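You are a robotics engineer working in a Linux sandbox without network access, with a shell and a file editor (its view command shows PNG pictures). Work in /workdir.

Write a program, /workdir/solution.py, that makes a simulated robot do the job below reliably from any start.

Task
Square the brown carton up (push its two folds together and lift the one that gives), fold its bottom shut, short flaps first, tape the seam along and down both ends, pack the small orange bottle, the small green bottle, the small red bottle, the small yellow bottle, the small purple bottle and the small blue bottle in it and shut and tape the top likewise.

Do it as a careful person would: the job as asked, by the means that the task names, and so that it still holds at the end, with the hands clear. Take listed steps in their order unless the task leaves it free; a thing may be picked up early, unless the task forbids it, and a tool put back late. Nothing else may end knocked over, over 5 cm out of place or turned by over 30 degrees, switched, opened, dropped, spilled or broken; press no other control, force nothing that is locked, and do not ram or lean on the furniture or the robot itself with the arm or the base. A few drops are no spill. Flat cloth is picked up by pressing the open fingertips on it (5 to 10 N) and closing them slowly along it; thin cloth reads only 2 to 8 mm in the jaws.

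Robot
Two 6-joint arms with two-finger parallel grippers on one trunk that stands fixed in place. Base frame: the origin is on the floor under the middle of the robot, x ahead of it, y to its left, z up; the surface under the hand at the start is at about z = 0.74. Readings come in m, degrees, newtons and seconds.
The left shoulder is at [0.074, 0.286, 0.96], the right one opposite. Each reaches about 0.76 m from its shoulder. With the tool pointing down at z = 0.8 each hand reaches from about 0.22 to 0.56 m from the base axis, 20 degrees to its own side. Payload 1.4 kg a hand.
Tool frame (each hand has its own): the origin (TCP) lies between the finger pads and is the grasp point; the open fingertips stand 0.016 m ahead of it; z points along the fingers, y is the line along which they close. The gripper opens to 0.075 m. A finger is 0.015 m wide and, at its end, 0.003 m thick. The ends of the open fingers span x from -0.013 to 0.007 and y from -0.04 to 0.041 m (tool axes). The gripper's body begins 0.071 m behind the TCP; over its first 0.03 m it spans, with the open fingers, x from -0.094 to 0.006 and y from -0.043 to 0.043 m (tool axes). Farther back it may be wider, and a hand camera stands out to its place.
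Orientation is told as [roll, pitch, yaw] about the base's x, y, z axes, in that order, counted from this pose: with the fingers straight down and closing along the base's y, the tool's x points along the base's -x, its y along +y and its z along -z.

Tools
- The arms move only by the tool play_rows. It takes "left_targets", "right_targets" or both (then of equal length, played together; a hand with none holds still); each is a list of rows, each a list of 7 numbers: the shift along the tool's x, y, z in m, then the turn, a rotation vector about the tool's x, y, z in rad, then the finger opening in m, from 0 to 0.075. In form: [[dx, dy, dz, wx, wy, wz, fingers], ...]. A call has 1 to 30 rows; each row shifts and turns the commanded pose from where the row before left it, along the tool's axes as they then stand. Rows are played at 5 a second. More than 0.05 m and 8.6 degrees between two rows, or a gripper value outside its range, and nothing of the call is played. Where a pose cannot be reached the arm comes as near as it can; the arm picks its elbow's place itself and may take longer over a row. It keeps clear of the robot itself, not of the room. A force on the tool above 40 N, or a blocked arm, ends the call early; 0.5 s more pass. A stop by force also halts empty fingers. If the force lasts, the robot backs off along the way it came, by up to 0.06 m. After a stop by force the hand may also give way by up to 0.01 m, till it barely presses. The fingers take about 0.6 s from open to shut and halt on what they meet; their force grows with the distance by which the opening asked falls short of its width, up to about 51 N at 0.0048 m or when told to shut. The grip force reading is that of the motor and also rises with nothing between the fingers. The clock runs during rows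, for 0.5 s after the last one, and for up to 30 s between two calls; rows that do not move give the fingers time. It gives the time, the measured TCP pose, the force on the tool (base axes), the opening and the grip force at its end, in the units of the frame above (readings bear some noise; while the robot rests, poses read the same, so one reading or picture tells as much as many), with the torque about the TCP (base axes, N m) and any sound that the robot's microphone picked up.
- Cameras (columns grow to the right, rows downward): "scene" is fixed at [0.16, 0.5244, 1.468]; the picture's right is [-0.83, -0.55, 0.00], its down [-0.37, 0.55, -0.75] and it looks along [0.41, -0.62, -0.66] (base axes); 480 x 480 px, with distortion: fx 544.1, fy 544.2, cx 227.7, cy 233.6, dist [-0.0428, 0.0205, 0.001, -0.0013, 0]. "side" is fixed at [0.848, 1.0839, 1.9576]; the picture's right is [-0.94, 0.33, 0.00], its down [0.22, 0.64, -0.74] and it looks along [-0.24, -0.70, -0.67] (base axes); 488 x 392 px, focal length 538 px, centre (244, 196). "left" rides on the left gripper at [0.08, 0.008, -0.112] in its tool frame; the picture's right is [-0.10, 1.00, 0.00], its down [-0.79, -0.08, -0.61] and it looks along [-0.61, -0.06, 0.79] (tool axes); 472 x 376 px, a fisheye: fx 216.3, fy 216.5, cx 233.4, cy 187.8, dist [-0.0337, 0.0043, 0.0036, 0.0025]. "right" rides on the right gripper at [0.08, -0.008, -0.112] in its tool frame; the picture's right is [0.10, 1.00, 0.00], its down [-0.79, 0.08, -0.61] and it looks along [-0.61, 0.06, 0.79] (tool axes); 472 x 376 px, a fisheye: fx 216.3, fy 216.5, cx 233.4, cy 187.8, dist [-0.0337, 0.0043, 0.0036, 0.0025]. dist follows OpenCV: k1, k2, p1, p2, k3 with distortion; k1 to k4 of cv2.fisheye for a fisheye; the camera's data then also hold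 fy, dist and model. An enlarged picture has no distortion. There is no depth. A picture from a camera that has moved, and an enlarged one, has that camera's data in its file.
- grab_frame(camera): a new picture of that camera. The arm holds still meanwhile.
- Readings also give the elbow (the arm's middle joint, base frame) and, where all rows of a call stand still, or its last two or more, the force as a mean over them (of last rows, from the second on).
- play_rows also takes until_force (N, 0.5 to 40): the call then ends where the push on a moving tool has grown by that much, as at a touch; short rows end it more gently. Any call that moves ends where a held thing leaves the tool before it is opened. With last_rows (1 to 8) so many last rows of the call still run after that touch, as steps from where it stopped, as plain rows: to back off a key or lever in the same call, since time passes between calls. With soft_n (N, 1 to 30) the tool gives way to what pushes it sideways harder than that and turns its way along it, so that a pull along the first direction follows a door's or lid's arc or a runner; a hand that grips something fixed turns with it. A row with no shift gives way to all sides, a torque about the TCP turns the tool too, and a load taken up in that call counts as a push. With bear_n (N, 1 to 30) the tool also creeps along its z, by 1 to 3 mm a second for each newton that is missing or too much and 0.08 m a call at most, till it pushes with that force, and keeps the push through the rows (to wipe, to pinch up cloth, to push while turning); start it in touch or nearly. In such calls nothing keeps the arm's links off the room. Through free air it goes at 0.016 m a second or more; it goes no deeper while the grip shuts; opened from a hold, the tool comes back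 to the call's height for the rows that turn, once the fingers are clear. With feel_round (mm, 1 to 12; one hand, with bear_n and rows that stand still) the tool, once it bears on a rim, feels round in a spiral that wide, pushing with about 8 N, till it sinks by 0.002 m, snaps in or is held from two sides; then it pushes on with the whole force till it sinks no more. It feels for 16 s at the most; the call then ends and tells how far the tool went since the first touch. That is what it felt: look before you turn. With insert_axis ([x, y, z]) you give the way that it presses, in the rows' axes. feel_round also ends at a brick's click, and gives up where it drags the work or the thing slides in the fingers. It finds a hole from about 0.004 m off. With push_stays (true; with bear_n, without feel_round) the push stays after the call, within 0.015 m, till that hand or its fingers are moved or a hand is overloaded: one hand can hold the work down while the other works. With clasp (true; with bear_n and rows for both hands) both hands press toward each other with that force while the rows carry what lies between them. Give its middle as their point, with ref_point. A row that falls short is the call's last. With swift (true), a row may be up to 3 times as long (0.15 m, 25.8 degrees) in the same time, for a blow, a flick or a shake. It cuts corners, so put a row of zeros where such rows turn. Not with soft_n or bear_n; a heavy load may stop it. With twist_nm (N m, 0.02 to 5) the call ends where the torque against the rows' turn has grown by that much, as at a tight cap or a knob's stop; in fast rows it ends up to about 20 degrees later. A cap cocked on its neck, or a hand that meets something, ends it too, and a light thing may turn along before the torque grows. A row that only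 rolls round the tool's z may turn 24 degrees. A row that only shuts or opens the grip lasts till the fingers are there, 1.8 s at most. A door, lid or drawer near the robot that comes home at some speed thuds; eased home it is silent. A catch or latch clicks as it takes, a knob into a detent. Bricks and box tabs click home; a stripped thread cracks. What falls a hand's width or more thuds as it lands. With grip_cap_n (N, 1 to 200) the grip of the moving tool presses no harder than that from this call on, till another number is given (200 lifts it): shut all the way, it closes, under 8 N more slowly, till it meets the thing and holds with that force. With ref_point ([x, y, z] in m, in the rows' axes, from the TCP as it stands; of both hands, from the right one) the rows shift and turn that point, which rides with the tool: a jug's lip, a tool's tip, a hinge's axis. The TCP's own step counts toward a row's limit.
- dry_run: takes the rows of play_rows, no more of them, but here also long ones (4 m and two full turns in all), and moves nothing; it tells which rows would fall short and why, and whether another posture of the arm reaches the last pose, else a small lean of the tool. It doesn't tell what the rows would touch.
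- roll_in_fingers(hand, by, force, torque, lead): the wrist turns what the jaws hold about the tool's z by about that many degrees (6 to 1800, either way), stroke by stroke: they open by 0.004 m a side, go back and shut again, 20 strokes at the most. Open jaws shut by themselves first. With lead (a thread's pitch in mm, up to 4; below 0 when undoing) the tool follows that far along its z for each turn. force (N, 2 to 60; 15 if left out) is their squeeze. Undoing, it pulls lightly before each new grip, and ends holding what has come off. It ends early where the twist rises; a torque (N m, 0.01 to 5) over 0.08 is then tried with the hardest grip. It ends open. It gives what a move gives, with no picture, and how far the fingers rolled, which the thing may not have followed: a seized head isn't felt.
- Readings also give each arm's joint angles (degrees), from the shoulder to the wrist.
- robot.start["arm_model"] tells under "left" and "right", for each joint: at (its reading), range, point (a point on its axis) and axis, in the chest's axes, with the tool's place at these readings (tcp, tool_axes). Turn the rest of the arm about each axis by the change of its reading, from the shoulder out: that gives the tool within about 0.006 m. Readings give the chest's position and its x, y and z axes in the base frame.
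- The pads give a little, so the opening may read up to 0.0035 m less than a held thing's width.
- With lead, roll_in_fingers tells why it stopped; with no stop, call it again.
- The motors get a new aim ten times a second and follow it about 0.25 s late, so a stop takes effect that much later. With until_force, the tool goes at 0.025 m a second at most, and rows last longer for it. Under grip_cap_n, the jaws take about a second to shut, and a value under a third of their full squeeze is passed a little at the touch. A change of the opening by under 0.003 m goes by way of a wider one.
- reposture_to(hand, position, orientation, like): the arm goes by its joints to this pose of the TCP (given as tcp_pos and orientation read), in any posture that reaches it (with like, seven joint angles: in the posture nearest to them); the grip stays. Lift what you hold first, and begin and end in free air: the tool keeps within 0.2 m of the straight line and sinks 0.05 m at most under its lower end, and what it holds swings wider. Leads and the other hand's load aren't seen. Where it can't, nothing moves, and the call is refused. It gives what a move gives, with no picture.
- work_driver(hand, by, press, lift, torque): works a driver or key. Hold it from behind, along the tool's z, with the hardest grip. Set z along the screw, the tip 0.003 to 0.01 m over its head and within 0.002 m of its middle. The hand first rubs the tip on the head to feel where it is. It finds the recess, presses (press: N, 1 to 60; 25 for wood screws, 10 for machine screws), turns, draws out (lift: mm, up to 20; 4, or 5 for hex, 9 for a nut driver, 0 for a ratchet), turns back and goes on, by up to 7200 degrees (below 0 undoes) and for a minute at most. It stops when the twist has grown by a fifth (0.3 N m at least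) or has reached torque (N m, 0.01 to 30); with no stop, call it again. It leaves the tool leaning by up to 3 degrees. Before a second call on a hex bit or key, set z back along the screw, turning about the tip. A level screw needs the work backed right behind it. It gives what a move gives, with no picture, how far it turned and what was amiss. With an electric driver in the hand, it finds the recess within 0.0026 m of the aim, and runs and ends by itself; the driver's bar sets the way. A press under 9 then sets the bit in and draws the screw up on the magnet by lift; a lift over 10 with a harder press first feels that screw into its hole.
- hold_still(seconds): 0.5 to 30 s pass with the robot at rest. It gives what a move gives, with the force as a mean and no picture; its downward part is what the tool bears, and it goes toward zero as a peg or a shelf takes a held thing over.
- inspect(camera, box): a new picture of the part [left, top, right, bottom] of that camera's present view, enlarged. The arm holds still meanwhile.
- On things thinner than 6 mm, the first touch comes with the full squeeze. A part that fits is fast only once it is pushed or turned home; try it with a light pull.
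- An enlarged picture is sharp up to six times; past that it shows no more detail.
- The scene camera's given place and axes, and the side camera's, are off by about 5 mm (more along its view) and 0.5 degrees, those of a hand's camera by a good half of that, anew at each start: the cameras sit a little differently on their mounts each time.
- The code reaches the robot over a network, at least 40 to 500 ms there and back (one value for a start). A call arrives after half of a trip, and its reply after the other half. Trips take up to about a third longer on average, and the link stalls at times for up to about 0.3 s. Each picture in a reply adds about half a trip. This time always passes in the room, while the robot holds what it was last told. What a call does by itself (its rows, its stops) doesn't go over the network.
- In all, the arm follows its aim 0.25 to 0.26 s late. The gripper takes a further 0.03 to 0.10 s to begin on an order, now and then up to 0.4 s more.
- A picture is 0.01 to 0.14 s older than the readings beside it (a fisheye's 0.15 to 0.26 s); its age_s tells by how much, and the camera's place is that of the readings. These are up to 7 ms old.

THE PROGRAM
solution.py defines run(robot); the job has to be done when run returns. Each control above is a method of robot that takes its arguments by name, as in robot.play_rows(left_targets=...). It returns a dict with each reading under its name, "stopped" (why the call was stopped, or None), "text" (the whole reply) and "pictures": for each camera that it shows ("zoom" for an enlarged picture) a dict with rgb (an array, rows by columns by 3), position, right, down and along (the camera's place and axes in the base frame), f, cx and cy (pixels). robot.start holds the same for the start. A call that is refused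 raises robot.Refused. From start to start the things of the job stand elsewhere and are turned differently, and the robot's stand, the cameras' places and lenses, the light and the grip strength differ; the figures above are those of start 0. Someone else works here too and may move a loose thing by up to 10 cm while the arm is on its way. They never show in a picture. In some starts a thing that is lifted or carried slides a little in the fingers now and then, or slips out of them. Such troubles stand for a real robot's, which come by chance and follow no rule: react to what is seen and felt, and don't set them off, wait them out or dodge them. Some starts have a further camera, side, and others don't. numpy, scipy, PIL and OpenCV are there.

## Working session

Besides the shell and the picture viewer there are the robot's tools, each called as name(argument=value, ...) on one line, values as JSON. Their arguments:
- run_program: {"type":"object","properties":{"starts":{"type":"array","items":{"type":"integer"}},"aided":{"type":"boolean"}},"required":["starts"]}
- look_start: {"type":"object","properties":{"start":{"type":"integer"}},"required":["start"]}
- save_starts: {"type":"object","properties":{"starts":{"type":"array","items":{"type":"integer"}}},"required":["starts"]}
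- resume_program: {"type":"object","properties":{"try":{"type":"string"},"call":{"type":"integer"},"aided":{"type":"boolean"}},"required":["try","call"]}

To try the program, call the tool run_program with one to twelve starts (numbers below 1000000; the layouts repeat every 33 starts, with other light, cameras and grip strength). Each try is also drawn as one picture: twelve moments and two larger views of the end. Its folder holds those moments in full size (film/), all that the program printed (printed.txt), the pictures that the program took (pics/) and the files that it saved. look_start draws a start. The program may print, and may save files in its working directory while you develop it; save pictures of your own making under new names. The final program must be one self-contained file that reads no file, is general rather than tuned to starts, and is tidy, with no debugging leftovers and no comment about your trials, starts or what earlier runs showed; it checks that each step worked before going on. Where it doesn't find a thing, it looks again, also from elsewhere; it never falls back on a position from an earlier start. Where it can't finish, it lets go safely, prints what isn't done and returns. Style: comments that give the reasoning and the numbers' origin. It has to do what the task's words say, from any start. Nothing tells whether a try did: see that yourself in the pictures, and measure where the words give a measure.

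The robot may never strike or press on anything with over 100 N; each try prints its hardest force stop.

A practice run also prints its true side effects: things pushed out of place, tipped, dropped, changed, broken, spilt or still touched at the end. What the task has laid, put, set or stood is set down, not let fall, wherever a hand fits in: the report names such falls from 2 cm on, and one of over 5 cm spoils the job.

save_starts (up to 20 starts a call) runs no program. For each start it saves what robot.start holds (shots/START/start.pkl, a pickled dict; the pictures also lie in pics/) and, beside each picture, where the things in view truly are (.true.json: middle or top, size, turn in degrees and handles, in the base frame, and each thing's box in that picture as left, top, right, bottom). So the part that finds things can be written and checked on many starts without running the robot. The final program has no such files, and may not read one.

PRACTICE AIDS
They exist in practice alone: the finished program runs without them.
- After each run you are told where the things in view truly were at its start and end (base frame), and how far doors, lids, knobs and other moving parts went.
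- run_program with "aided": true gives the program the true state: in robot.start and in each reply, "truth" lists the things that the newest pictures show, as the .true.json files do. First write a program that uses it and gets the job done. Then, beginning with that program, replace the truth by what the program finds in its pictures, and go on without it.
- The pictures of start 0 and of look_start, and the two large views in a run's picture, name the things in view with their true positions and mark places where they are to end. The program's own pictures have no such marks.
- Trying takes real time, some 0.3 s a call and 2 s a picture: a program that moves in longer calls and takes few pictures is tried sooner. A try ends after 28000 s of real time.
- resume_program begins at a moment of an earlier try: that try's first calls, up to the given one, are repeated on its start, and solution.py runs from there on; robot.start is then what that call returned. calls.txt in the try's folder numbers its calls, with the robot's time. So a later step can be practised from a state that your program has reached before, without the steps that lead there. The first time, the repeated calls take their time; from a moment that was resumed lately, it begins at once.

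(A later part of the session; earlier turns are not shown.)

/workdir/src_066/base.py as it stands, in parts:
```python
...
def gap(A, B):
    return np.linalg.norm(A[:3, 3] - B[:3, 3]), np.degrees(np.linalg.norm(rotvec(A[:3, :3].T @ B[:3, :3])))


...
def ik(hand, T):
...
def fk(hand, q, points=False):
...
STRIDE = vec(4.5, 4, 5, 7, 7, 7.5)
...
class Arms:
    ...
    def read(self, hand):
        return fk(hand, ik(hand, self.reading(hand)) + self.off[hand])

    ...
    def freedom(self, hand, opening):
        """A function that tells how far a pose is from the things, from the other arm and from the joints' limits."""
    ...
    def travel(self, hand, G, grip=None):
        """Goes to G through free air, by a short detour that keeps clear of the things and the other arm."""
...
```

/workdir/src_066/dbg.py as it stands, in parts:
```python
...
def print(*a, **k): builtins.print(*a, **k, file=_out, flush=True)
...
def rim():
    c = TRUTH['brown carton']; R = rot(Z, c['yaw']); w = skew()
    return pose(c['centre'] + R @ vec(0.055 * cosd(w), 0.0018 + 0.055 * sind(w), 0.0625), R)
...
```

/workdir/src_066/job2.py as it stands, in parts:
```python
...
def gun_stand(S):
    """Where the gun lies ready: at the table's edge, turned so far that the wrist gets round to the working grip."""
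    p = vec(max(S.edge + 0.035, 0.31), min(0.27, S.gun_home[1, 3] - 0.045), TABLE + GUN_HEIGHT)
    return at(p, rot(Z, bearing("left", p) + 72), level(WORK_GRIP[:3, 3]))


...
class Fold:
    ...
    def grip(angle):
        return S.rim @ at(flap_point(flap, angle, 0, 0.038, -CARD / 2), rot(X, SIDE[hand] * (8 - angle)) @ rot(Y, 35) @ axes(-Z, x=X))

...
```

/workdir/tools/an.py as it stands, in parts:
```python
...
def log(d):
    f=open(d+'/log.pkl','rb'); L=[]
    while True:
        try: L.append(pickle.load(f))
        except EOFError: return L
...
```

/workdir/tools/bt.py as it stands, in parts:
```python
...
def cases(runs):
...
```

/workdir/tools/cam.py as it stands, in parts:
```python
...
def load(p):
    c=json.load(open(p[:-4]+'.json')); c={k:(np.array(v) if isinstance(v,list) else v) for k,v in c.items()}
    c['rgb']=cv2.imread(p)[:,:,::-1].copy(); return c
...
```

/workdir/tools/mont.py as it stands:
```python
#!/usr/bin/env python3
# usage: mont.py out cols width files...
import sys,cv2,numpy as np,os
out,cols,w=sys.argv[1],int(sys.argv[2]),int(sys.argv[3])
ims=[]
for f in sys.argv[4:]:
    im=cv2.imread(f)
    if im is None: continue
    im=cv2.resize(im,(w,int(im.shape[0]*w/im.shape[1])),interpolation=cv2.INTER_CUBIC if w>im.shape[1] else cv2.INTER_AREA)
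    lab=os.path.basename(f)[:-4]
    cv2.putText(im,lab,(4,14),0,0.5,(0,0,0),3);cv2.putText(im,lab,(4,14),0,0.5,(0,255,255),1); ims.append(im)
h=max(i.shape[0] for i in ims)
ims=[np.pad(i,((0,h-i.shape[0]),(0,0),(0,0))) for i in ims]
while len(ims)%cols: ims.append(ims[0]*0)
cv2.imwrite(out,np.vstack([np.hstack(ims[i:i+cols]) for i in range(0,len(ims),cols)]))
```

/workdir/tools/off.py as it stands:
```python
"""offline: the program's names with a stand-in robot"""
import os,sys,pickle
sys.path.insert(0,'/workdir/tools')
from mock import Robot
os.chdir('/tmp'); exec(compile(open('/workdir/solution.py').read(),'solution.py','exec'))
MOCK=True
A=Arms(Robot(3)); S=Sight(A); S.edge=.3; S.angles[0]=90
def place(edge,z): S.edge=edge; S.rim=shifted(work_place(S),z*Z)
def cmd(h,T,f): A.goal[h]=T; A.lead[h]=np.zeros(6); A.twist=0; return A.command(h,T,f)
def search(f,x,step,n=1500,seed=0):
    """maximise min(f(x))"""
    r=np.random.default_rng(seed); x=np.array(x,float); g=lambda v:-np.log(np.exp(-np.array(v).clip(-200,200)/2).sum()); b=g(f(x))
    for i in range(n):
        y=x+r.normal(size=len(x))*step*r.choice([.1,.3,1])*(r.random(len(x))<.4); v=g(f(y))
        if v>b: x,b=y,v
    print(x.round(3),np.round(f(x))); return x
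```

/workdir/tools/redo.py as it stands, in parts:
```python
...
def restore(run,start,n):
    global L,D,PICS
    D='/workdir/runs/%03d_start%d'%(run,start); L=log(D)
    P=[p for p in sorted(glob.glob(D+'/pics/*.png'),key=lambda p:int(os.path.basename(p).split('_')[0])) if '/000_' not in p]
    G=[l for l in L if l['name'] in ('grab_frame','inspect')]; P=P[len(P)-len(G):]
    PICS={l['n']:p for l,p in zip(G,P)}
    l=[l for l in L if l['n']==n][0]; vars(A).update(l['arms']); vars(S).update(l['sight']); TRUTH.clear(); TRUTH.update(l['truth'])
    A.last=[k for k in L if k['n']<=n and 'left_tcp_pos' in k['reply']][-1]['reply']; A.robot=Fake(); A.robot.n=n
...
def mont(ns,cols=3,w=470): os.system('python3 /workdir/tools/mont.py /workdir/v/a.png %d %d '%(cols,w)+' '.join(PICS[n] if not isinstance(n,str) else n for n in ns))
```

```bash
cd /workdir; sed -n 290,316p runs/066_start3008/out.txt | cut -c1-250; cd tools; python3 - <<'E'
exec(open('redo.py').read())
restore(66,3008,694)
for l in L:
    if 686<=l['n']<=697:
        r=l['reply']; g=l['truth'].get('blue tape gun',{})
        print(l['n'],l['name'],r.get('left_tcp_pos'),r.get('left_orientation'),r.get('left_grip_width'),g.get('centre'),g.get('yaw'), (r.get('text','').split('heard')[1][:60] if 'heard' in r.get('text','') else ''))
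print(S.edge, gun_stand(S)[:3,3], S.rim[:3,3])
ns=[n for n in PICS if 686<=n<=712]; print([(n,PICS[n].split('/')[-1]) for n in ns])
mont(ns[:6])
E
```

```text
  look#672 r q0.85 K(0.415 0.005 0.920; -152) 92 89 90 84 89 0 0 -0 0 err(2 -10 -0; -3) [-1.8  0.1 -0.5  2.3  1.7  0.7]
fold 93 82 [-60.  26.] #672 | l e(3 3 5; 1 -1 -0) F(-1.8 0.8 12.7) w0.0 | r e(1 -5 3; -1 -2 1) F(0.4 -1.4 11.3) w73.9 | C [0.385, 0.064, 0.858] y-149 t90 bB86 W91 fB90 lB90 rB90
   parted 676 [4. 0.] [-8.  2.]
held #676 | l e(-2 3 1; -0 0 -1) F(-0.1 -0.7 -0.4) w0.0 | r e(0 -4 3; -1 -1 1) F(0.2 -0.5 12.9) w73.9 | C [0.385, 0.065, 0.858] y-149 t90 bB87 W91 fB90 lB90 rB90
   gun [ 0.01  -0.007  0.   ] -2
lifted #686 | l e(9 4 4; 1 -2 0) F(0.2 0.7 -3.5) w21.6 | C [0.385, 0.067, 0.858] y-150 t90 bB89 W91 fB90 lB90 rB90
  look#688 sr q0.77 K(0.409 0.002 0.920; -151) 92 90 90 89 89 0 0 -0 0 err(-5 -17 -0; -1) [-2.2 -0.2 -0.3  3.8  0.9 -0.5]
   tilt 7
   tight travel left 28 [array([ 18.,  25., 129.,  60.]), array([30.,  1., 22., 61.])]
   parted 692 [0. 2.] [-8.  2.]
   slid [-0.5  2.5 -2. ] [ -3.    0.5 -24. ]
   tight travel left 11 [array([30.,  1., 22., 61.]), array([ 25.,  20., 121.,  69.])]
!! 695 stopped in row 24 (left hand): the held thing left the tool; the commanded pose is now the measured one [] [0.026  0.0124]
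Trouble: the held thing left the tool.
end #695 | l e(-0 -0 -0; 0 0 0) F(0.7 -0.9 0.9) w0.0 | r e(-0 -0 -0; 0 0 0) F(-0.4 -0.1 5.5) w73.9 | C [0.388, 0.066, 0.858] y-150 t90 bB83 W90 fB87 lB89 rB89 | G [0.204, -0.124, 0.964] y34 t89
      > the right forearm leant on something, up to 9 N
      > heard: thud
   anchored left 702 [0.  0.1] None
   anchored right 705 [0.001 0.141] None
   refind None 0.88 0.87
   refind None 0.88 0.88
   refind None 0.88 0.62
   refind None 0.88 0.62
  look#707 s q0.88 K(0.421 -0.019 0.920; -144) 90 91 82 41 49 0 0 -0 0 err(10 -9 -0; -4)
  look#712 slr q0.77 K(0.418 -0.016 0.920; -143) 91 89 68 37 74 0 0 -0 0 err(6 -7 -0; -3) [ 0.9 -1.3  0.8 -3.1 -0.2  3.1] [-2.2 -0.2  0.   2.6  0.7  1.4]
Trouble: the tape gun is not to be seen.
end #738 | l e(-2 -1 3; -0 -0 0) F(-2.9 0.0 0.0) w74.9 | r e(7 3 1; 0 -1 0) F(-0.7 -0.1 0.4) w73.9 | C [0.377, 0.036, 0.858] y-140 t90 bB38 W90 fB49 lB86 rB86 | G [0.204, -0.124, 0.964] y34 t89
686 play_rows [0.3641, 0.2873, 0.7974] [-2.5, 1.2, -116.6] 0.0216 [0.361, 0.334, 0.769] 68.0 
687 grab_frame None None None [0.361, 0.334, 0.769] 68.0 
688 grab_frame None None None [0.361, 0.334, 0.769] 68.0 
689 dry_run None None None [0.36, 0.334, 0.77] 68.0 
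690 play_rows [0.1941, -0.0291, 1.0728] [90.4, -54.9, -146.8] 0.0216 [0.197, -0.051, 1.036] 35.0 
691 dry_run None None None [0.197, -0.051, 1.038] 35.0 
692 play_rows [0.2063, -0.1006, 1.003] [96.8, -61.5, -157.0] 0.0216 [0.203, -0.123, 0.963] 34.0 
693 grab_frame None None None [0.203, -0.123, 0.963] 34.0 
694 dry_run None None None [0.204, -0.124, 0.964] 34.0 
695 play_rows [0.4086, 0.0991, 1.1252] [75.6, -26.6, -94.0] 0.0 [0.204, -0.124, 0.964] 34.0 : thud
stops so far: 3
stopped in row 24 (left hand): the he
696 inspect None None None [0.204, -0.124, 0.964] 34.0 
697 grab_frame None None None [0.204, -0.124, 0.964] 34.0 
0.3370000000000002 [0.3742 0.3203 0.769 ] [0.4092 0.0017 0.92  ]
[(687, '724_scene.png'), (688, '725_right.png'), (693, '730_left.png'), (696, '733_zoom.png'), (697, '734_left.png'), (698, '735_right.png'), (707, '745_scene.png'), (710, '748_scene.png'), (711, '749_left.png'), (712, '750_right.png')]
```

View /workdir/v/a.png

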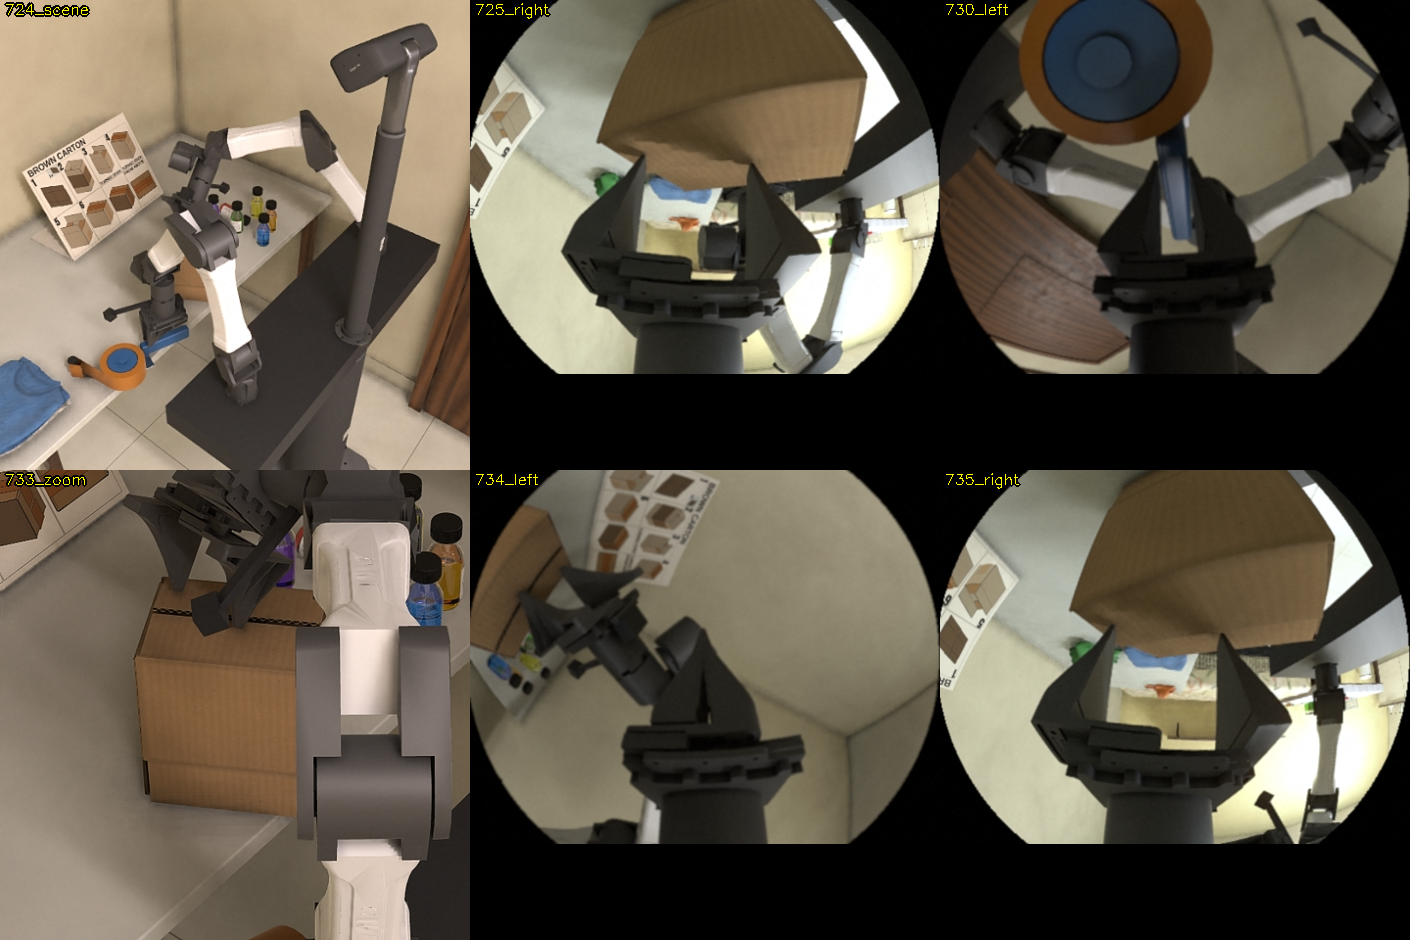

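```bash
cd /workdir; for d in runs/06[456]_start*; do awk -v d=${d#runs/} '/^   tilt/{t=$2; s=""; f=1; next} f&&/tight travel/{s=$4" "$9 $10 $11 $12 $13 $14} f&&/leant|touch/{s=s" LEANT"} f&&/slid/{sub(/.*\] \[/,"["); print d,"tilt",t,"tight",s,$0; f=0}' $d/out.txt; done | cut -c1-120
```

```text
064_start2020 tilt 5 tight  [ 0.5  0.  -0.5]
064_start2020 tilt 1 tight  [ 1.   0.5 -1.5]
064_start2022 tilt 8 tight 5 array([30.,-14.,28.,47.])] [-0.5  1.  -3. ]
064_start2022 tilt 0 tight  [ 0.   0.5 -1.5]
064_start2023 tilt 0 tight 15 array([30.,-2.,38.,70.])] [-1.   1.5 -4. ]
064_start2023 tilt 0 tight  [-0.5  2.  -3.5]
064_start2024 tilt 7 tight  [ 0.5  0.5 -2. ]
064_start2024 tilt 0 tight  [ 1.  1. -1.]
064_start2025 tilt 2 tight  [-1.  0.  0.]
064_start2025 tilt 7 tight 13 67.]),array([30.,5.,34.,61.])] [-1.  0.  1.]
064_start2025 tilt 6 tight 15 array([30.,7.,33.,70.])] [-1.  -0.5  1. ]
064_start2025 tilt 4 tight  [-1.  -1.  -0.5]
064_start2025 tilt 4 tight  [-1.  -0.5  0.5]
064_start2025 tilt 1 tight 4 71.]),array([29.,14.,41.,74.])] [  2.   2. -10.]
064_start2025 tilt 1 tight  [ 6.   1.  -1.5]
064_start2026 tilt 3 tight 16 array([30.,11.,37.,71.])] [-0.5 -1.  -1. ]
064_start2026 tilt 0 tight  [-0.5  0.   0. ]
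064_start2026 tilt 0 tight  [-0.5  0.5 -1.5]
064_start2030 tilt 4 tight  [-0.5 -0.5 -1. ]
064_start2030 tilt 0 tight  [ 3.5  3.5 -9.5]
064_start2035 tilt 8 tight  [-0.5  1.5 -4. ]
064_start2035 tilt 4 tight  [ 1.   1.  -3.5]
064_start2038 tilt 8 tight  [-1.  -0.5 -0.5]
064_start2038 tilt 0 tight  [-0.5 -0.5  0.5]
064_start2039 tilt 5 tight 12 63.]),array([30.,6.,30.,77.])] [-1.   0.  -1.5]
064_start2039 tilt 0 tight  [ 7.   0.5 -6. ]
064_start2039 tilt 0 tight  [ 0.  1. -1.]
064_start2039 tilt 0 tight  [ 0.   1.  -0.5]
064_start2039 tilt 0 tight  [ 0.  1. -1.]
064_start2047 tilt 8 tight 20 array([30.,-13.,26.,47.])] [-1.5  2.5  8. ]
064_start2047 tilt 0 tight  [1.  0.5 0. ]
065_start2025 tilt 3 tight  [-1.   0.5 -2.5]
065_start2025 tilt 0 tight  [-1.   0.5 -1. ]
065_start2035 tilt 8 tight  [ 0.5  1.  -1.5]
065_start2035 tilt 2 tight 6 78.]),array([30.,23.,20.,50.])] [ 0.5  2.  -4. ]
065_start2054 tilt 6 tight 18 61.]),array([30.,3.,30.,72.])] [1.  2.5 0. ]
065_start2054 tilt 0 tight  [ 1.   1.5 -0.5]
065_start2060 tilt 5 tight  [ 1.   1.5 -1. ]
065_start2060 tilt 0 tight  [ 0.   1.  -1.5]
065_start2061 tilt 8 tight 27 array([30.,1.,25.,49.])] [-1.   0.5 12. ]
065_start2061 tilt 8 tight  [ 2.5  3.5 -2.5]
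065_start2061 tilt 0 tight 5 array([30.,12.,41.,55.])] [ 1.   1.5 -1. ]
065_start2064 tilt 6 tight 10 62.]),array([29.,2.,34.,72.])] [ 0.   1.5 -3.5]
065_start2064 tilt 0 tight  [0.5 1.  0.5]
065_start2067 tilt 8 tight  [ 1.5  1.  -3. ]
065_start2067 tilt 0 tight  [ 2.5  1.5 -8. ]
065_start2070 tilt 6 tight 15 69.]),array([29.,2.,26.,72.])] [ 0.  0. -1.]
065_start2070 tilt 0 tight 8 75.]),array([29.,2.,37.,36.])] [-1.   0.5 -0.5]
065_start2073 tilt 3 tight 5 56.]),array([29.,4.,34.,82.])] [-1.   0.5 -1.5]
065_start2073 tilt 0 tight  [ 0.   1.5 -7.5]
065_start2076 tilt 7 tight  [-0.5 -0.5 -1.5]
065_start2076 tilt 0 tight  [ 0.  -0.5  0. ]
065_start2077 tilt 5 tight  [ 0.  -0.5 -0.5]
065_start2077 tilt 0 tight  [ 0.  1. -1.]
066_start2023 tilt 2 tight  [-0.5  1.5 -2. ]
066_start2023 tilt 0 tight 11 array([30.,8.,33.,59.])] [0.5 1.  0. ]
066_start2048 tilt 8 tight 14 67.]),array([30.,-9.,19.,48.])] [-0.5  0.5 -2. ]
066_start2048 tilt 0 tight  [-0.5 -1.   1. ]
066_start2053 tilt 8 tight  [ 0.   2.5 -6. ]
066_start2053 tilt 0 tight  [ 1.  0. -2.]
066_start2062 tilt 5 tight 23 array([30.,2.,33.,75.])] [-2.   0.5  8. ]
066_start2062 tilt 0 tight 7 array([30.,12.,35.,60.])] [-1.   0.5  0. ]
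066_start2065 tilt 6 tight 12 67.]),array([30.,1.,27.,72.])] [ 1.5  1.5 -4. ]
066_start2065 tilt 1 tight  [ 1.   1.5 -2. ]
066_start2066 tilt 8 tight  [ 1.  2. -4.]
066_start2066 tilt 7 tight  [ 1.5  1.  -3. ]
066_start2066 tilt 7 tight  [ 0.5  2.  -3.5]
066_start2066 tilt 6 tight  [ 0.5  2.5 -5. ]
066_start2066 tilt 5 tight  [ 0.5  1.  -3. ]
066_start2066 tilt 2 tight  [ 0.5  1.  -2.5]
066_start2066 tilt 2 tight  [ 0.5  1.  -2.5]
066_start2069 tilt 3 tight  [ 0.   2.  -2.5]
066_start2069 tilt 5 tight 4 64.]),array([30.,11.,36.,69.])] [ 1.   0.  -0.5]
066_start2069 tilt 5 tight  [ 0.  1. -1.]
066_start2069 tilt 6 tight  [0.5 0.5 0. ]
066_start2069 tilt 7 tight 25 72.]),array([30.,6.,37.,62.])] [0.5 0.5 0. ]
066_start2069 tilt 5 tight  [ 0.   0.5 -2. ]
066_start2069 tilt 5 tight  [0.5 0.5 0. ]
066_start2074 tilt 1 tight  [ 1.   0.5 -2. ]
066_start2074 tilt 0 tight  [ 0.5  2.  -2.5]
066_start2075 tilt 8 tight  [ 3.   1.5 -2.5]
066_start2075 tilt 0 tight 5 array([29.,-0.,42.,27.])] [ 0.   0.  -0.5]
066_start2078 tilt 4 tight  [ 0.5  0.5 -1. ]
066_start2078 tilt 1 tight  [ 1.   1.  -1.5]
066_start3003 tilt 5 tight  [ 0.  0. -3.]
066_start3003 tilt 0 tight  [ 1.  1. -3.]
066_start3008 tilt 7 tight 28 60.]),array([30.,1.,22.,61.])] [ -3.    0.5 -24. ]
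```

```bash
cd /workdir/tools; cat > cases.py <<'E'
exec(open('redo.py').read())
import pickle,copy
out=[]
for d in sorted(glob.glob('/workdir/runs/06[56]_start*')):
    run,start=int(d.split('/')[-1][:3]),int(d.split('start')[-1])
    lines=open(d+'/out.txt').read().split('\n'); todo=[]
    for i,l in enumerate(lines):
        if l.startswith('   tilt'):
            n=[int(re.search(r'look#(\d+)',k).group(1)) for k in lines[:i] if 'look#' in k][-1]
            t=[int(k.split()[3]) for k in lines[i:i+3] if 'tight' in k]
            todo.append((n,t[0] if t else 0))
    if not todo: continue
    LL=log(d)
    for n,t in todo:
        a=[l for l in LL if l['n']==n+1][0]; b=[l for l in LL if l['n']>n and l['name']=='grab_frame'][0]
        a0=[l for l in LL if l['n']==n][0]
        out.append(dict(run=run,start=start,n=n,tight=t,arms=a0['arms'],sight=a['sight'],G=b['arms']['goal']['left']))
pickle.dump(out,open('/tmp/cases.pkl','wb')); print(len(out))
E
time python3 - < cases.py; nproc; grep -h "tight travel" /workdir/runs/06[56]_start*/out.txt | awk '{print $3, int($4/5)*5}' | sort -k1,1 -k2n | uniq -c
```

```text
56
2
      1 left 0
      6 left 5
      6 left 10
      2 left 15
      1 left 20
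      3 left 25
      1 right 10
      1 right 25
real	0m17.561s
user	0m17.534s
sys	0m0.180s
```

```bash
cd /workdir/tools; cat > /tmp/p1.py <<'E'
exec(open('redo.py').read())
import pickle,time
C=pickle.load(open('/tmp/cases.pkl','rb'))
got={}
def play(paths,twist=17): got['p']=paths
A.play=play; A.learn=lambda h:None
for c in C:
    if c['tight']<10: continue
    vars(A).update(c['arms']); vars(S).update(c['sight']); A.stale=set()
    t=time.time(); A.travel('left',c['G']); t=time.time()-t
    free=A.freedom('left',A.grip['left']); F=np.array([free(r[0]) for r in got['p']['left']])
    print(c['run'],c['start'],c['tight'],'edge %.2f'%S.edge,'t %.1f'%t,len(F),(F.min(0)*1000).round(),F.argmin(0),(F[-1]*1000).round(), ik('left',A.goal['left']).round(), ik('left',c['G']).round())
    if c['start']==3008:
        for r,f in zip(got['p']['left'],F): print(ik('left',r[0]).round(), r[0][:3,3].round(3),(f*1000).round())
E
python3 - < /tmp/p1.py
```

```text
   tight travel left 18 [array([ -2.,  25., 106.,  60.]), array([30.,  3., 30., 72.])]
65 2054 18 edge 0.24 t 7.7 23 [ 8. -4. 33. 28.] [ 4 19 22 17] [33.  6. 33. 75.] [  19.    9.  141.   30.   90. -102.] [ 80.  -3. 156. -69. 109. -26.]
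   tight travel left 27 [array([10., 25., 56., 60.]), array([30.,  1., 25., 49.])]
65 2061 27 edge 0.26 t 8.2 22 [-2. -1. 28. 12.] [20 16 21 16] [33.  4. 28. 52.] [  26.   12.  138.   30.   90. -102.] [ 81.   1. 155. -75. 111. -27.]
   tight travel left 5 [array([ 95.,  25., 123.,  62.]), array([29.,  2., 34., 72.])]
65 2064 10 edge 0.31 t 8.6 33 [24.  5. 33. 20.] [18 32 27 19] [32.  5. 37. 75.] [  14.   14.  134.   31.   90. -102.] [ 80.  -2. 155. -69. 109. -26.]
   tight travel left 15 [array([  3.,  25., 146.,  69.]), array([29.,  2., 26., 72.])]
65 2070 15 edge 0.25 t 7.8 28 [14.  2. 29. 27.] [20 26 27 21] [32.  5. 29. 75.] [  15.    9.  142.   30.   90. -100.] [ 81.   0. 153. -69. 109. -26.]
   tight travel left 11 [array([18., 25., 55., 67.]), array([30.,  8., 33., 59.])]
66 2023 11 edge 0.26 t 6.4 25 [15. 11. 20. 57.] [14 24 19 13] [33. 11. 36. 62.] [  29.   12.  138.   30.   90. -100.] [ 76.   4. 159. -72. 100. -24.]
   tight travel left 14 [array([ 6., 25., 77., 67.]), array([30., -9., 19., 48.])]
66 2048 14 edge 0.25 t 7.4 26 [ 9. -8. 22. 51.] [ 0 23 25 25] [33. -6. 22. 51.] [  25.   10.  140.   30.   90. -100.] [ 83.   4. 152. -75. 116. -28.]
   tight travel left 23 [array([18., 25., 49., 66.]), array([30.,  2., 33., 75.])]
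66 2062 23 edge 0.25 t 6.8 20 [ 4. -1. 36. 14.] [ 1 15 19 15] [33.  5. 36. 78.] [  30.   12.  137.   31.   90. -101.] [ 80.  -4. 156. -66. 109. -26.]
   tight travel left 12 [array([ 44.,  25., 129.,  67.]), array([30.,  1., 27., 72.])]
66 2065 12 edge 0.25 t 8.3 31 [13.  4. 28. 34.] [17 30 18 20] [33.  4. 30. 75.] [  16.    9.  142.   30.   90. -100.] [ 81.  -1. 154. -69. 110. -26.]
   tight travel left 21 [array([ 16.,  25., 106.,  72.]), array([30.,  6., 37., 62.])]
66 2069 25 edge 0.30 t 7.8 22 [ 4.  9. 40. 15.] [18 21 21 16] [33.  9. 40. 65.] [ 16.  12. 137.  31.  90. -99.] [ 79.  -3. 157. -72. 108. -26.]
   tight travel left 28 [array([ 18.,  25., 129.,  60.]), array([30.,  1., 22., 61.])]
66 3008 28 edge 0.34 t 7.8 25 [ 2. -5. 15. 64.] [17 20 11 24] [33.  4. 25. 64.] [  12.   19.  127.   33.   90. -102.] [ 81.   2. 153. -72. 109. -26.]
[  16.   18.  128.   35.   89. -102.] [0.352 0.256 0.802] [ 51.  30. 107.  65.]
[  21.   16.  129.   37.   88. -101.] [0.339 0.234 0.807] [80. 31. 85. 66.]
[  25.   14.  130.   39.   87. -101.] [0.324 0.215 0.812] [77. 31. 66. 68.]
[  29.   12.  130.   41.   86. -101.] [0.308 0.198 0.816] [72. 32. 50. 69.]
[ 33.   9. 132.  35.  88. -95.] [0.318 0.177 0.826] [58. 52. 39. 90.]
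[ 38.   6. 134.  28.  91. -90.] [0.325 0.154 0.839] [ 44.  61.  39. 112.]
[ 42.   3. 136.  22.  93. -85.] [0.329 0.129 0.855] [ 37.  64.  42. 133.]
[ 46.  -1. 138.  16.  96. -80.] [0.329 0.105 0.872] [ 20.  60.  39. 149.]
[ 51.  -4. 139.  10.  98. -74.] [0.325 0.08  0.891] [  7.  56.  41. 142.]
[ 55.  -7. 141.   4. 101. -69.] [0.317 0.057 0.912] [  2.  55.  31. 135.]
[ 59. -10. 143.  -2. 103. -64.] [0.306 0.035 0.935] [  9.  58.  27. 128.]
[ 64. -14. 145.  -8. 106. -58.] [0.291 0.016 0.958] [ 16.  68.  15. 120.]
[ 68. -17. 147. -14. 108. -53.] [ 0.273 -0.     0.982] [  9.  54.  17. 113.]
[ 72. -20. 148. -20. 111. -48.] [ 0.253 -0.013  1.007] [ 12.  40.  21. 106.]
[ 77. -23. 150. -27. 113. -42.] [ 0.232 -0.023  1.032] [14. 19. 18. 99.]
[ 81. -26. 152. -33. 116. -37.] [ 0.209 -0.028  1.056] [ 5.  8. 16. 92.]
[ 85. -30. 154. -39. 118. -32.] [ 0.186 -0.029  1.08 ] [ 4. -3. 42. 84.]
[ 85. -26. 154. -43. 117. -31.] [ 0.187 -0.039  1.075] [ 2. -1. 38. 85.]
[ 84. -22. 154. -47. 116. -31.] [ 0.189 -0.05   1.068] [ 5.  0. 36. 85.]
[ 84. -18. 154. -51. 115. -30.] [ 0.19  -0.059  1.061] [10. -4. 38. 86.]
[ 83. -14. 153. -55. 114. -29.] [ 0.192 -0.068  1.054] [16. -5. 41. 86.]
[ 83. -10. 153. -60. 113. -28.] [ 0.193 -0.077  1.045] [20. -5. 36. 87.]
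[ 82.  -6. 153. -64. 111. -28.] [ 0.195 -0.084  1.037] [25. -2. 33. 87.]
[ 81.  -2. 153. -68. 110. -27.] [ 0.197 -0.091  1.028] [29.  1. 29. 81.]
[ 81.   2. 153. -72. 109. -26.] [ 0.199 -0.098  1.018] [33.  4. 25. 64.]
```

```bash
cd /workdir/tools; cat > /tmp/p2.py <<'E'
exec(open('redo.py').read())
import pickle,time,sys
C=pickle.load(open('/tmp/cases.pkl','rb'))
def grow(first,last,lack,chance,N=3000):
    """two trees"""
    trees=[[[first]],[[last]]]
    def extend(tree,q,slack):
        way=min(tree,key=lambda w:np.linalg.norm((w[-1]-q)/STRIDE))
        for p in np.linspace(way[-1],q,int(1.99+np.abs((q-way[-1])/STRIDE).max()))[1:]:
            if lack(p)>slack: break
            way=way+[p]; tree.append(way)
        return way
    for n in range(N):
        slack=n*4e-6
        t=trees[n%2]
        a=extend(t,t[chance.integers(len(t))][-1]+chance.normal(size=6)*STRIDE*chance.choice((1,3)),slack)
        b=extend(trees[1-n%2],a[-1],slack)
        if np.allclose(a[-1],b[-1]):
            w=a+b[-2::-1]
            return (w if n%2==0 else w[::-1]),n
    return None,n
for c in C:
    if c['tight']<10: continue
    vars(A).update(c['arms']); vars(S).update(c['sight']); A.stale=set(); hand='left'
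    free=A.freedom('left',A.grip['left']); S0,G=A.goal['left'],c['G']
    ends=[(T, free(T) - 0.003) for T in (S0, G)]
    def lack(q):
        T=fk(hand,q); return (np.min([f + 0.25 * gap(T, E)[0] for E, f in ends], axis=0).clip(max=0.025) - free(T)).max()
    t=time.time(); w,n=grow(ik(hand,S0),ik(hand,G),lack,np.random.default_rng(0)); t=time.time()-t
    if w is None: print(c['start'],'none',t); continue
    F=np.array([free(fk(hand,q)) for q in w])
    print(c['run'],c['start'],c['tight'],'edge %.2f'%S.edge,'t %.1f'%t,n,len(F),(F.min(0)*1000).round(),F.argmin(0),round(max(map(lack,w))*1000,1))
    if c['start'] in (3008,):
        for q,f in zip(w,F): print(q.round(), fk(hand,q)[:3,3].round(3),(f*1000).round())
E
timeout 550 python3 - < /tmp/p2.py
```

```text
65 2054 18 edge 0.24 t 10.9 1748 67 [ 1.  6. 25. 53.] [ 0 66 37 64] 5.0
65 2061 27 edge 0.26 t 5.2 1085 70 [13.  4. 23. 25.] [ 0 69 36 65] 2.9
65 2064 10 edge 0.31 t 18.8 2647 52 [26.  5. 20. 63.] [41 51 35 44] 8.6
65 2070 15 edge 0.25 t 10.5 1792 62 [ 6.  5. 20. 45.] [ 0 61 35 55] 5.8
66 2023 11 edge 0.26 t 12.6 2328 74 [17. 11. 25. 26.] [60 73 56 47] 7.5
66 2048 14 edge 0.25 t 8.2 1503 73 [ 9. -6. 22. 24.] [ 0 72 33 58] 4.4
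66 2062 23 edge 0.25 t 11.5 1882 77 [21.  5. 28. 19.] [ 0 76 58 30] 6.2
66 2065 12 edge 0.25 t 10.6 1806 68 [33.  4. 19. 25.] [67 67 42 35] 6.1
66 2069 25 edge 0.30 t 10.6 1797 62 [19.  9. 21. 22.] [ 0 61 37 47] 6.3
66 3008 28 edge 0.34 t 15.8 2196 62 [21.  4. 25. 24.] [ 0 61 61 47] 2.9
[  12.   19.  127.   33.   90. -102.] [0.364 0.278 0.797] [ 21.  28. 132.  63.]
[ 17.  18. 129.  27.  91. -97.] [0.377 0.255 0.8  ] [ 44.  28. 105.  82.]
[ 21.  17. 130.  20.  92. -93.] [0.388 0.23  0.805] [ 64.  29.  78. 101.]
[ 25.  16. 132.  14.  94. -88.] [0.397 0.203 0.811] [ 43.  30.  53. 120.]
[ 26.  15. 134.   8. 100. -88.] [0.412 0.209 0.825] [ 42.  46.  51. 118.]
[ 27.  13. 136.   1. 106. -89.] [0.424 0.216 0.842] [ 42.  64.  51. 117.]
[ 28.  12. 139.  -5. 112. -89.] [0.433 0.223 0.861] [ 42.  77.  52. 115.]
[ 28.  10. 141. -11. 118. -90.] [0.438 0.23  0.882] [ 43.  93.  56. 113.]
[ 29.   9. 143. -17. 125. -90.] [0.44  0.238 0.903] [ 48. 110.  61. 112.]
[ 31.   8. 146. -14. 122. -88.] [0.418 0.232 0.879] [ 54.  88.  62. 117.]
[ 32.   8. 148. -11. 119. -85.] [0.394 0.229 0.856] [ 63.  68.  63. 107.]
[ 34.   4. 151. -15. 118. -83.] [0.391 0.22  0.868] [55. 84. 62. 96.]
[ 35.   1. 154. -19. 118. -80.] [0.387 0.212 0.879] [48. 87. 59. 86.]
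[ 37.   0. 154. -23. 116. -73.] [0.387 0.191 0.883] [27. 77. 50. 83.]
[ 36.  -1. 152. -18. 119. -67.] [0.387 0.209 0.89 ] [36. 81. 61. 91.]
[ 34.  -3. 150. -12. 122. -61.] [0.385 0.226 0.898] [46. 86. 75. 99.]
[ 33.  -5. 148.  -7. 125. -55.] [0.383 0.242 0.907] [ 59.  91.  90. 106.]
[ 31.  -7. 146.  -1. 128. -49.] [0.379 0.258 0.917] [ 73.  98.  94. 114.]
[ 33. -10. 151.   2. 125. -47.] [0.352 0.257 0.896] [ 85.  82. 106.  97.]
[ 34. -12. 155.   5. 122. -46.] [0.325 0.258 0.876] [ 99.  66. 116.  81.]
[ 36. -15. 159.   8. 119. -44.] [0.296 0.261 0.857] [103.  51. 126.  64.]
[ 38. -18. 163.  11. 116. -43.] [0.266 0.266 0.838] [114.  25. 140.  44.]
[ 38. -21. 164.  12. 120. -47.] [0.269 0.278 0.851] [119.  25. 148.  43.]
[ 37. -25. 165.  13. 124. -50.] [0.271 0.29  0.863] [132.  25. 155.  40.]
[ 39. -26. 164.   9. 121. -43.] [0.282 0.264 0.868] [113.  34. 136.  43.]
[ 41. -27. 163.   4. 119. -36.] [0.291 0.236 0.876] [100.  36. 103.  45.]
[ 43. -28. 162.   0. 116. -29.] [0.299 0.206 0.887] [78. 35. 73. 51.]
[ 45. -29. 161.  -4. 114. -22.] [0.304 0.176 0.902] [69. 37. 50. 54.]
[ 46. -30. 160.  -9. 111. -16.] [0.307 0.146 0.92 ] [75. 28. 40. 58.]
[ 48. -31. 160. -13. 109.  -9.] [0.306 0.116 0.942] [74. 27. 46. 62.]
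[ 50. -32. 159. -18. 106.  -2.] [0.302 0.088 0.967] [43. 36. 49. 65.]
[ 52. -33. 158. -22. 104.   5.] [0.295 0.062 0.995] [27. 43. 51. 69.]
[ 53. -34. 157. -26. 102.  12.] [0.284 0.039 1.026] [22. 48. 55. 73.]
[ 55. -35. 156. -31.  99.  19.] [0.27  0.019 1.059] [43. 61. 72. 76.]
[ 56. -34. 155. -31.  94.  26.] [0.249 0.001 1.062] [85. 32. 62. 79.]
[ 58. -35. 154. -36.  90.  23.] [ 0.234 -0.009  1.098] [102.  37.  65.  82.]
[ 59. -37. 154. -41.  86.  20.] [ 0.215 -0.014  1.134] [115.  52.  60.  85.]
[ 61. -38. 153. -47.  82.  17.] [ 0.194 -0.014  1.169] [137.  47.  54.  85.]
[ 62. -40. 152. -52.  77.  14.] [ 0.172 -0.01   1.202] [167.  31.  43.  73.]
[ 63. -37. 155. -58.  81.  13.] [ 0.18  -0.011  1.192] [156.  39.  43.  78.]
[ 63. -35. 157. -63.  84.  12.] [ 0.187 -0.01   1.181] [145.  42.  42.  70.]
[ 64. -33. 160. -68.  88.  11.] [ 0.193 -0.008  1.17 ] [134.  45.  42.  60.]
[ 65. -31. 163. -74.  91.  11.] [ 0.199 -0.004  1.159] [123.  47.  43.  50.]
[ 66. -29. 164. -74.  96.  13.] [ 0.206 -0.006  1.141] [118.  51.  44.  44.]
[ 67. -27. 165. -75. 102.  16.] [ 0.212 -0.006  1.122] [116.  54.  47.  39.]
[ 68. -25. 167. -75. 107.  19.] [ 0.218 -0.004  1.102] [115.  51.  52.  33.]
[ 65. -24. 165. -82. 108.  12.] [0.242 0.012 1.134] [80. 76. 48. 25.]
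[ 60. -23. 168. -82. 108.  12.] [0.262 0.029 1.104] [32. 74. 39. 24.]
[ 60. -21. 168. -79. 101.   7.] [0.254 0.012 1.077] [24. 57. 48. 26.]
[ 60. -18. 168. -77. 101.   8.] [0.259 0.006 1.055] [24. 46. 55. 28.]
[ 60. -15. 168. -75. 101.   8.] [0.263 0.001 1.031] [24. 38. 56. 29.]
[ 60. -12. 167. -73. 101.   8.] [ 0.266 -0.002  1.008] [23. 33. 56. 31.]
[ 59.  -8. 167. -71. 101.   9.] [ 0.269 -0.004  0.984] [23. 31. 59. 33.]
[ 62.  -5. 162. -72. 101.   4.] [ 0.265 -0.033  0.999] [29. 38. 52. 53.]
[ 66.  -4. 161. -75. 106.   5.] [ 0.255 -0.043  1.015] [46. 29. 50. 52.]
[ 70.  -4. 159. -78. 111.   5.] [ 0.244 -0.053  1.03 ] [64. 21. 46. 41.]
[ 74.  -3. 158. -80. 116.   5.] [ 0.232 -0.06   1.044] [85. 18. 46. 30.]
[ 75.  -2. 157. -79. 112.  -3.] [ 0.224 -0.071  1.04 ] [73. 19. 42. 35.]
[ 76.  -0. 155. -78. 109. -10.] [ 0.217 -0.082  1.036] [61. 21. 40. 41.]
[ 77.   1. 154. -76. 106. -18.] [ 0.209 -0.093  1.032] [50. 17. 29. 46.]
[ 78.   2. 153. -75. 103. -25.] [ 0.2   -0.103  1.03 ] [40. 14. 26. 52.]
[ 81.   2. 153. -72. 109. -26.] [ 0.199 -0.098  1.018] [33.  4. 25. 64.]
```

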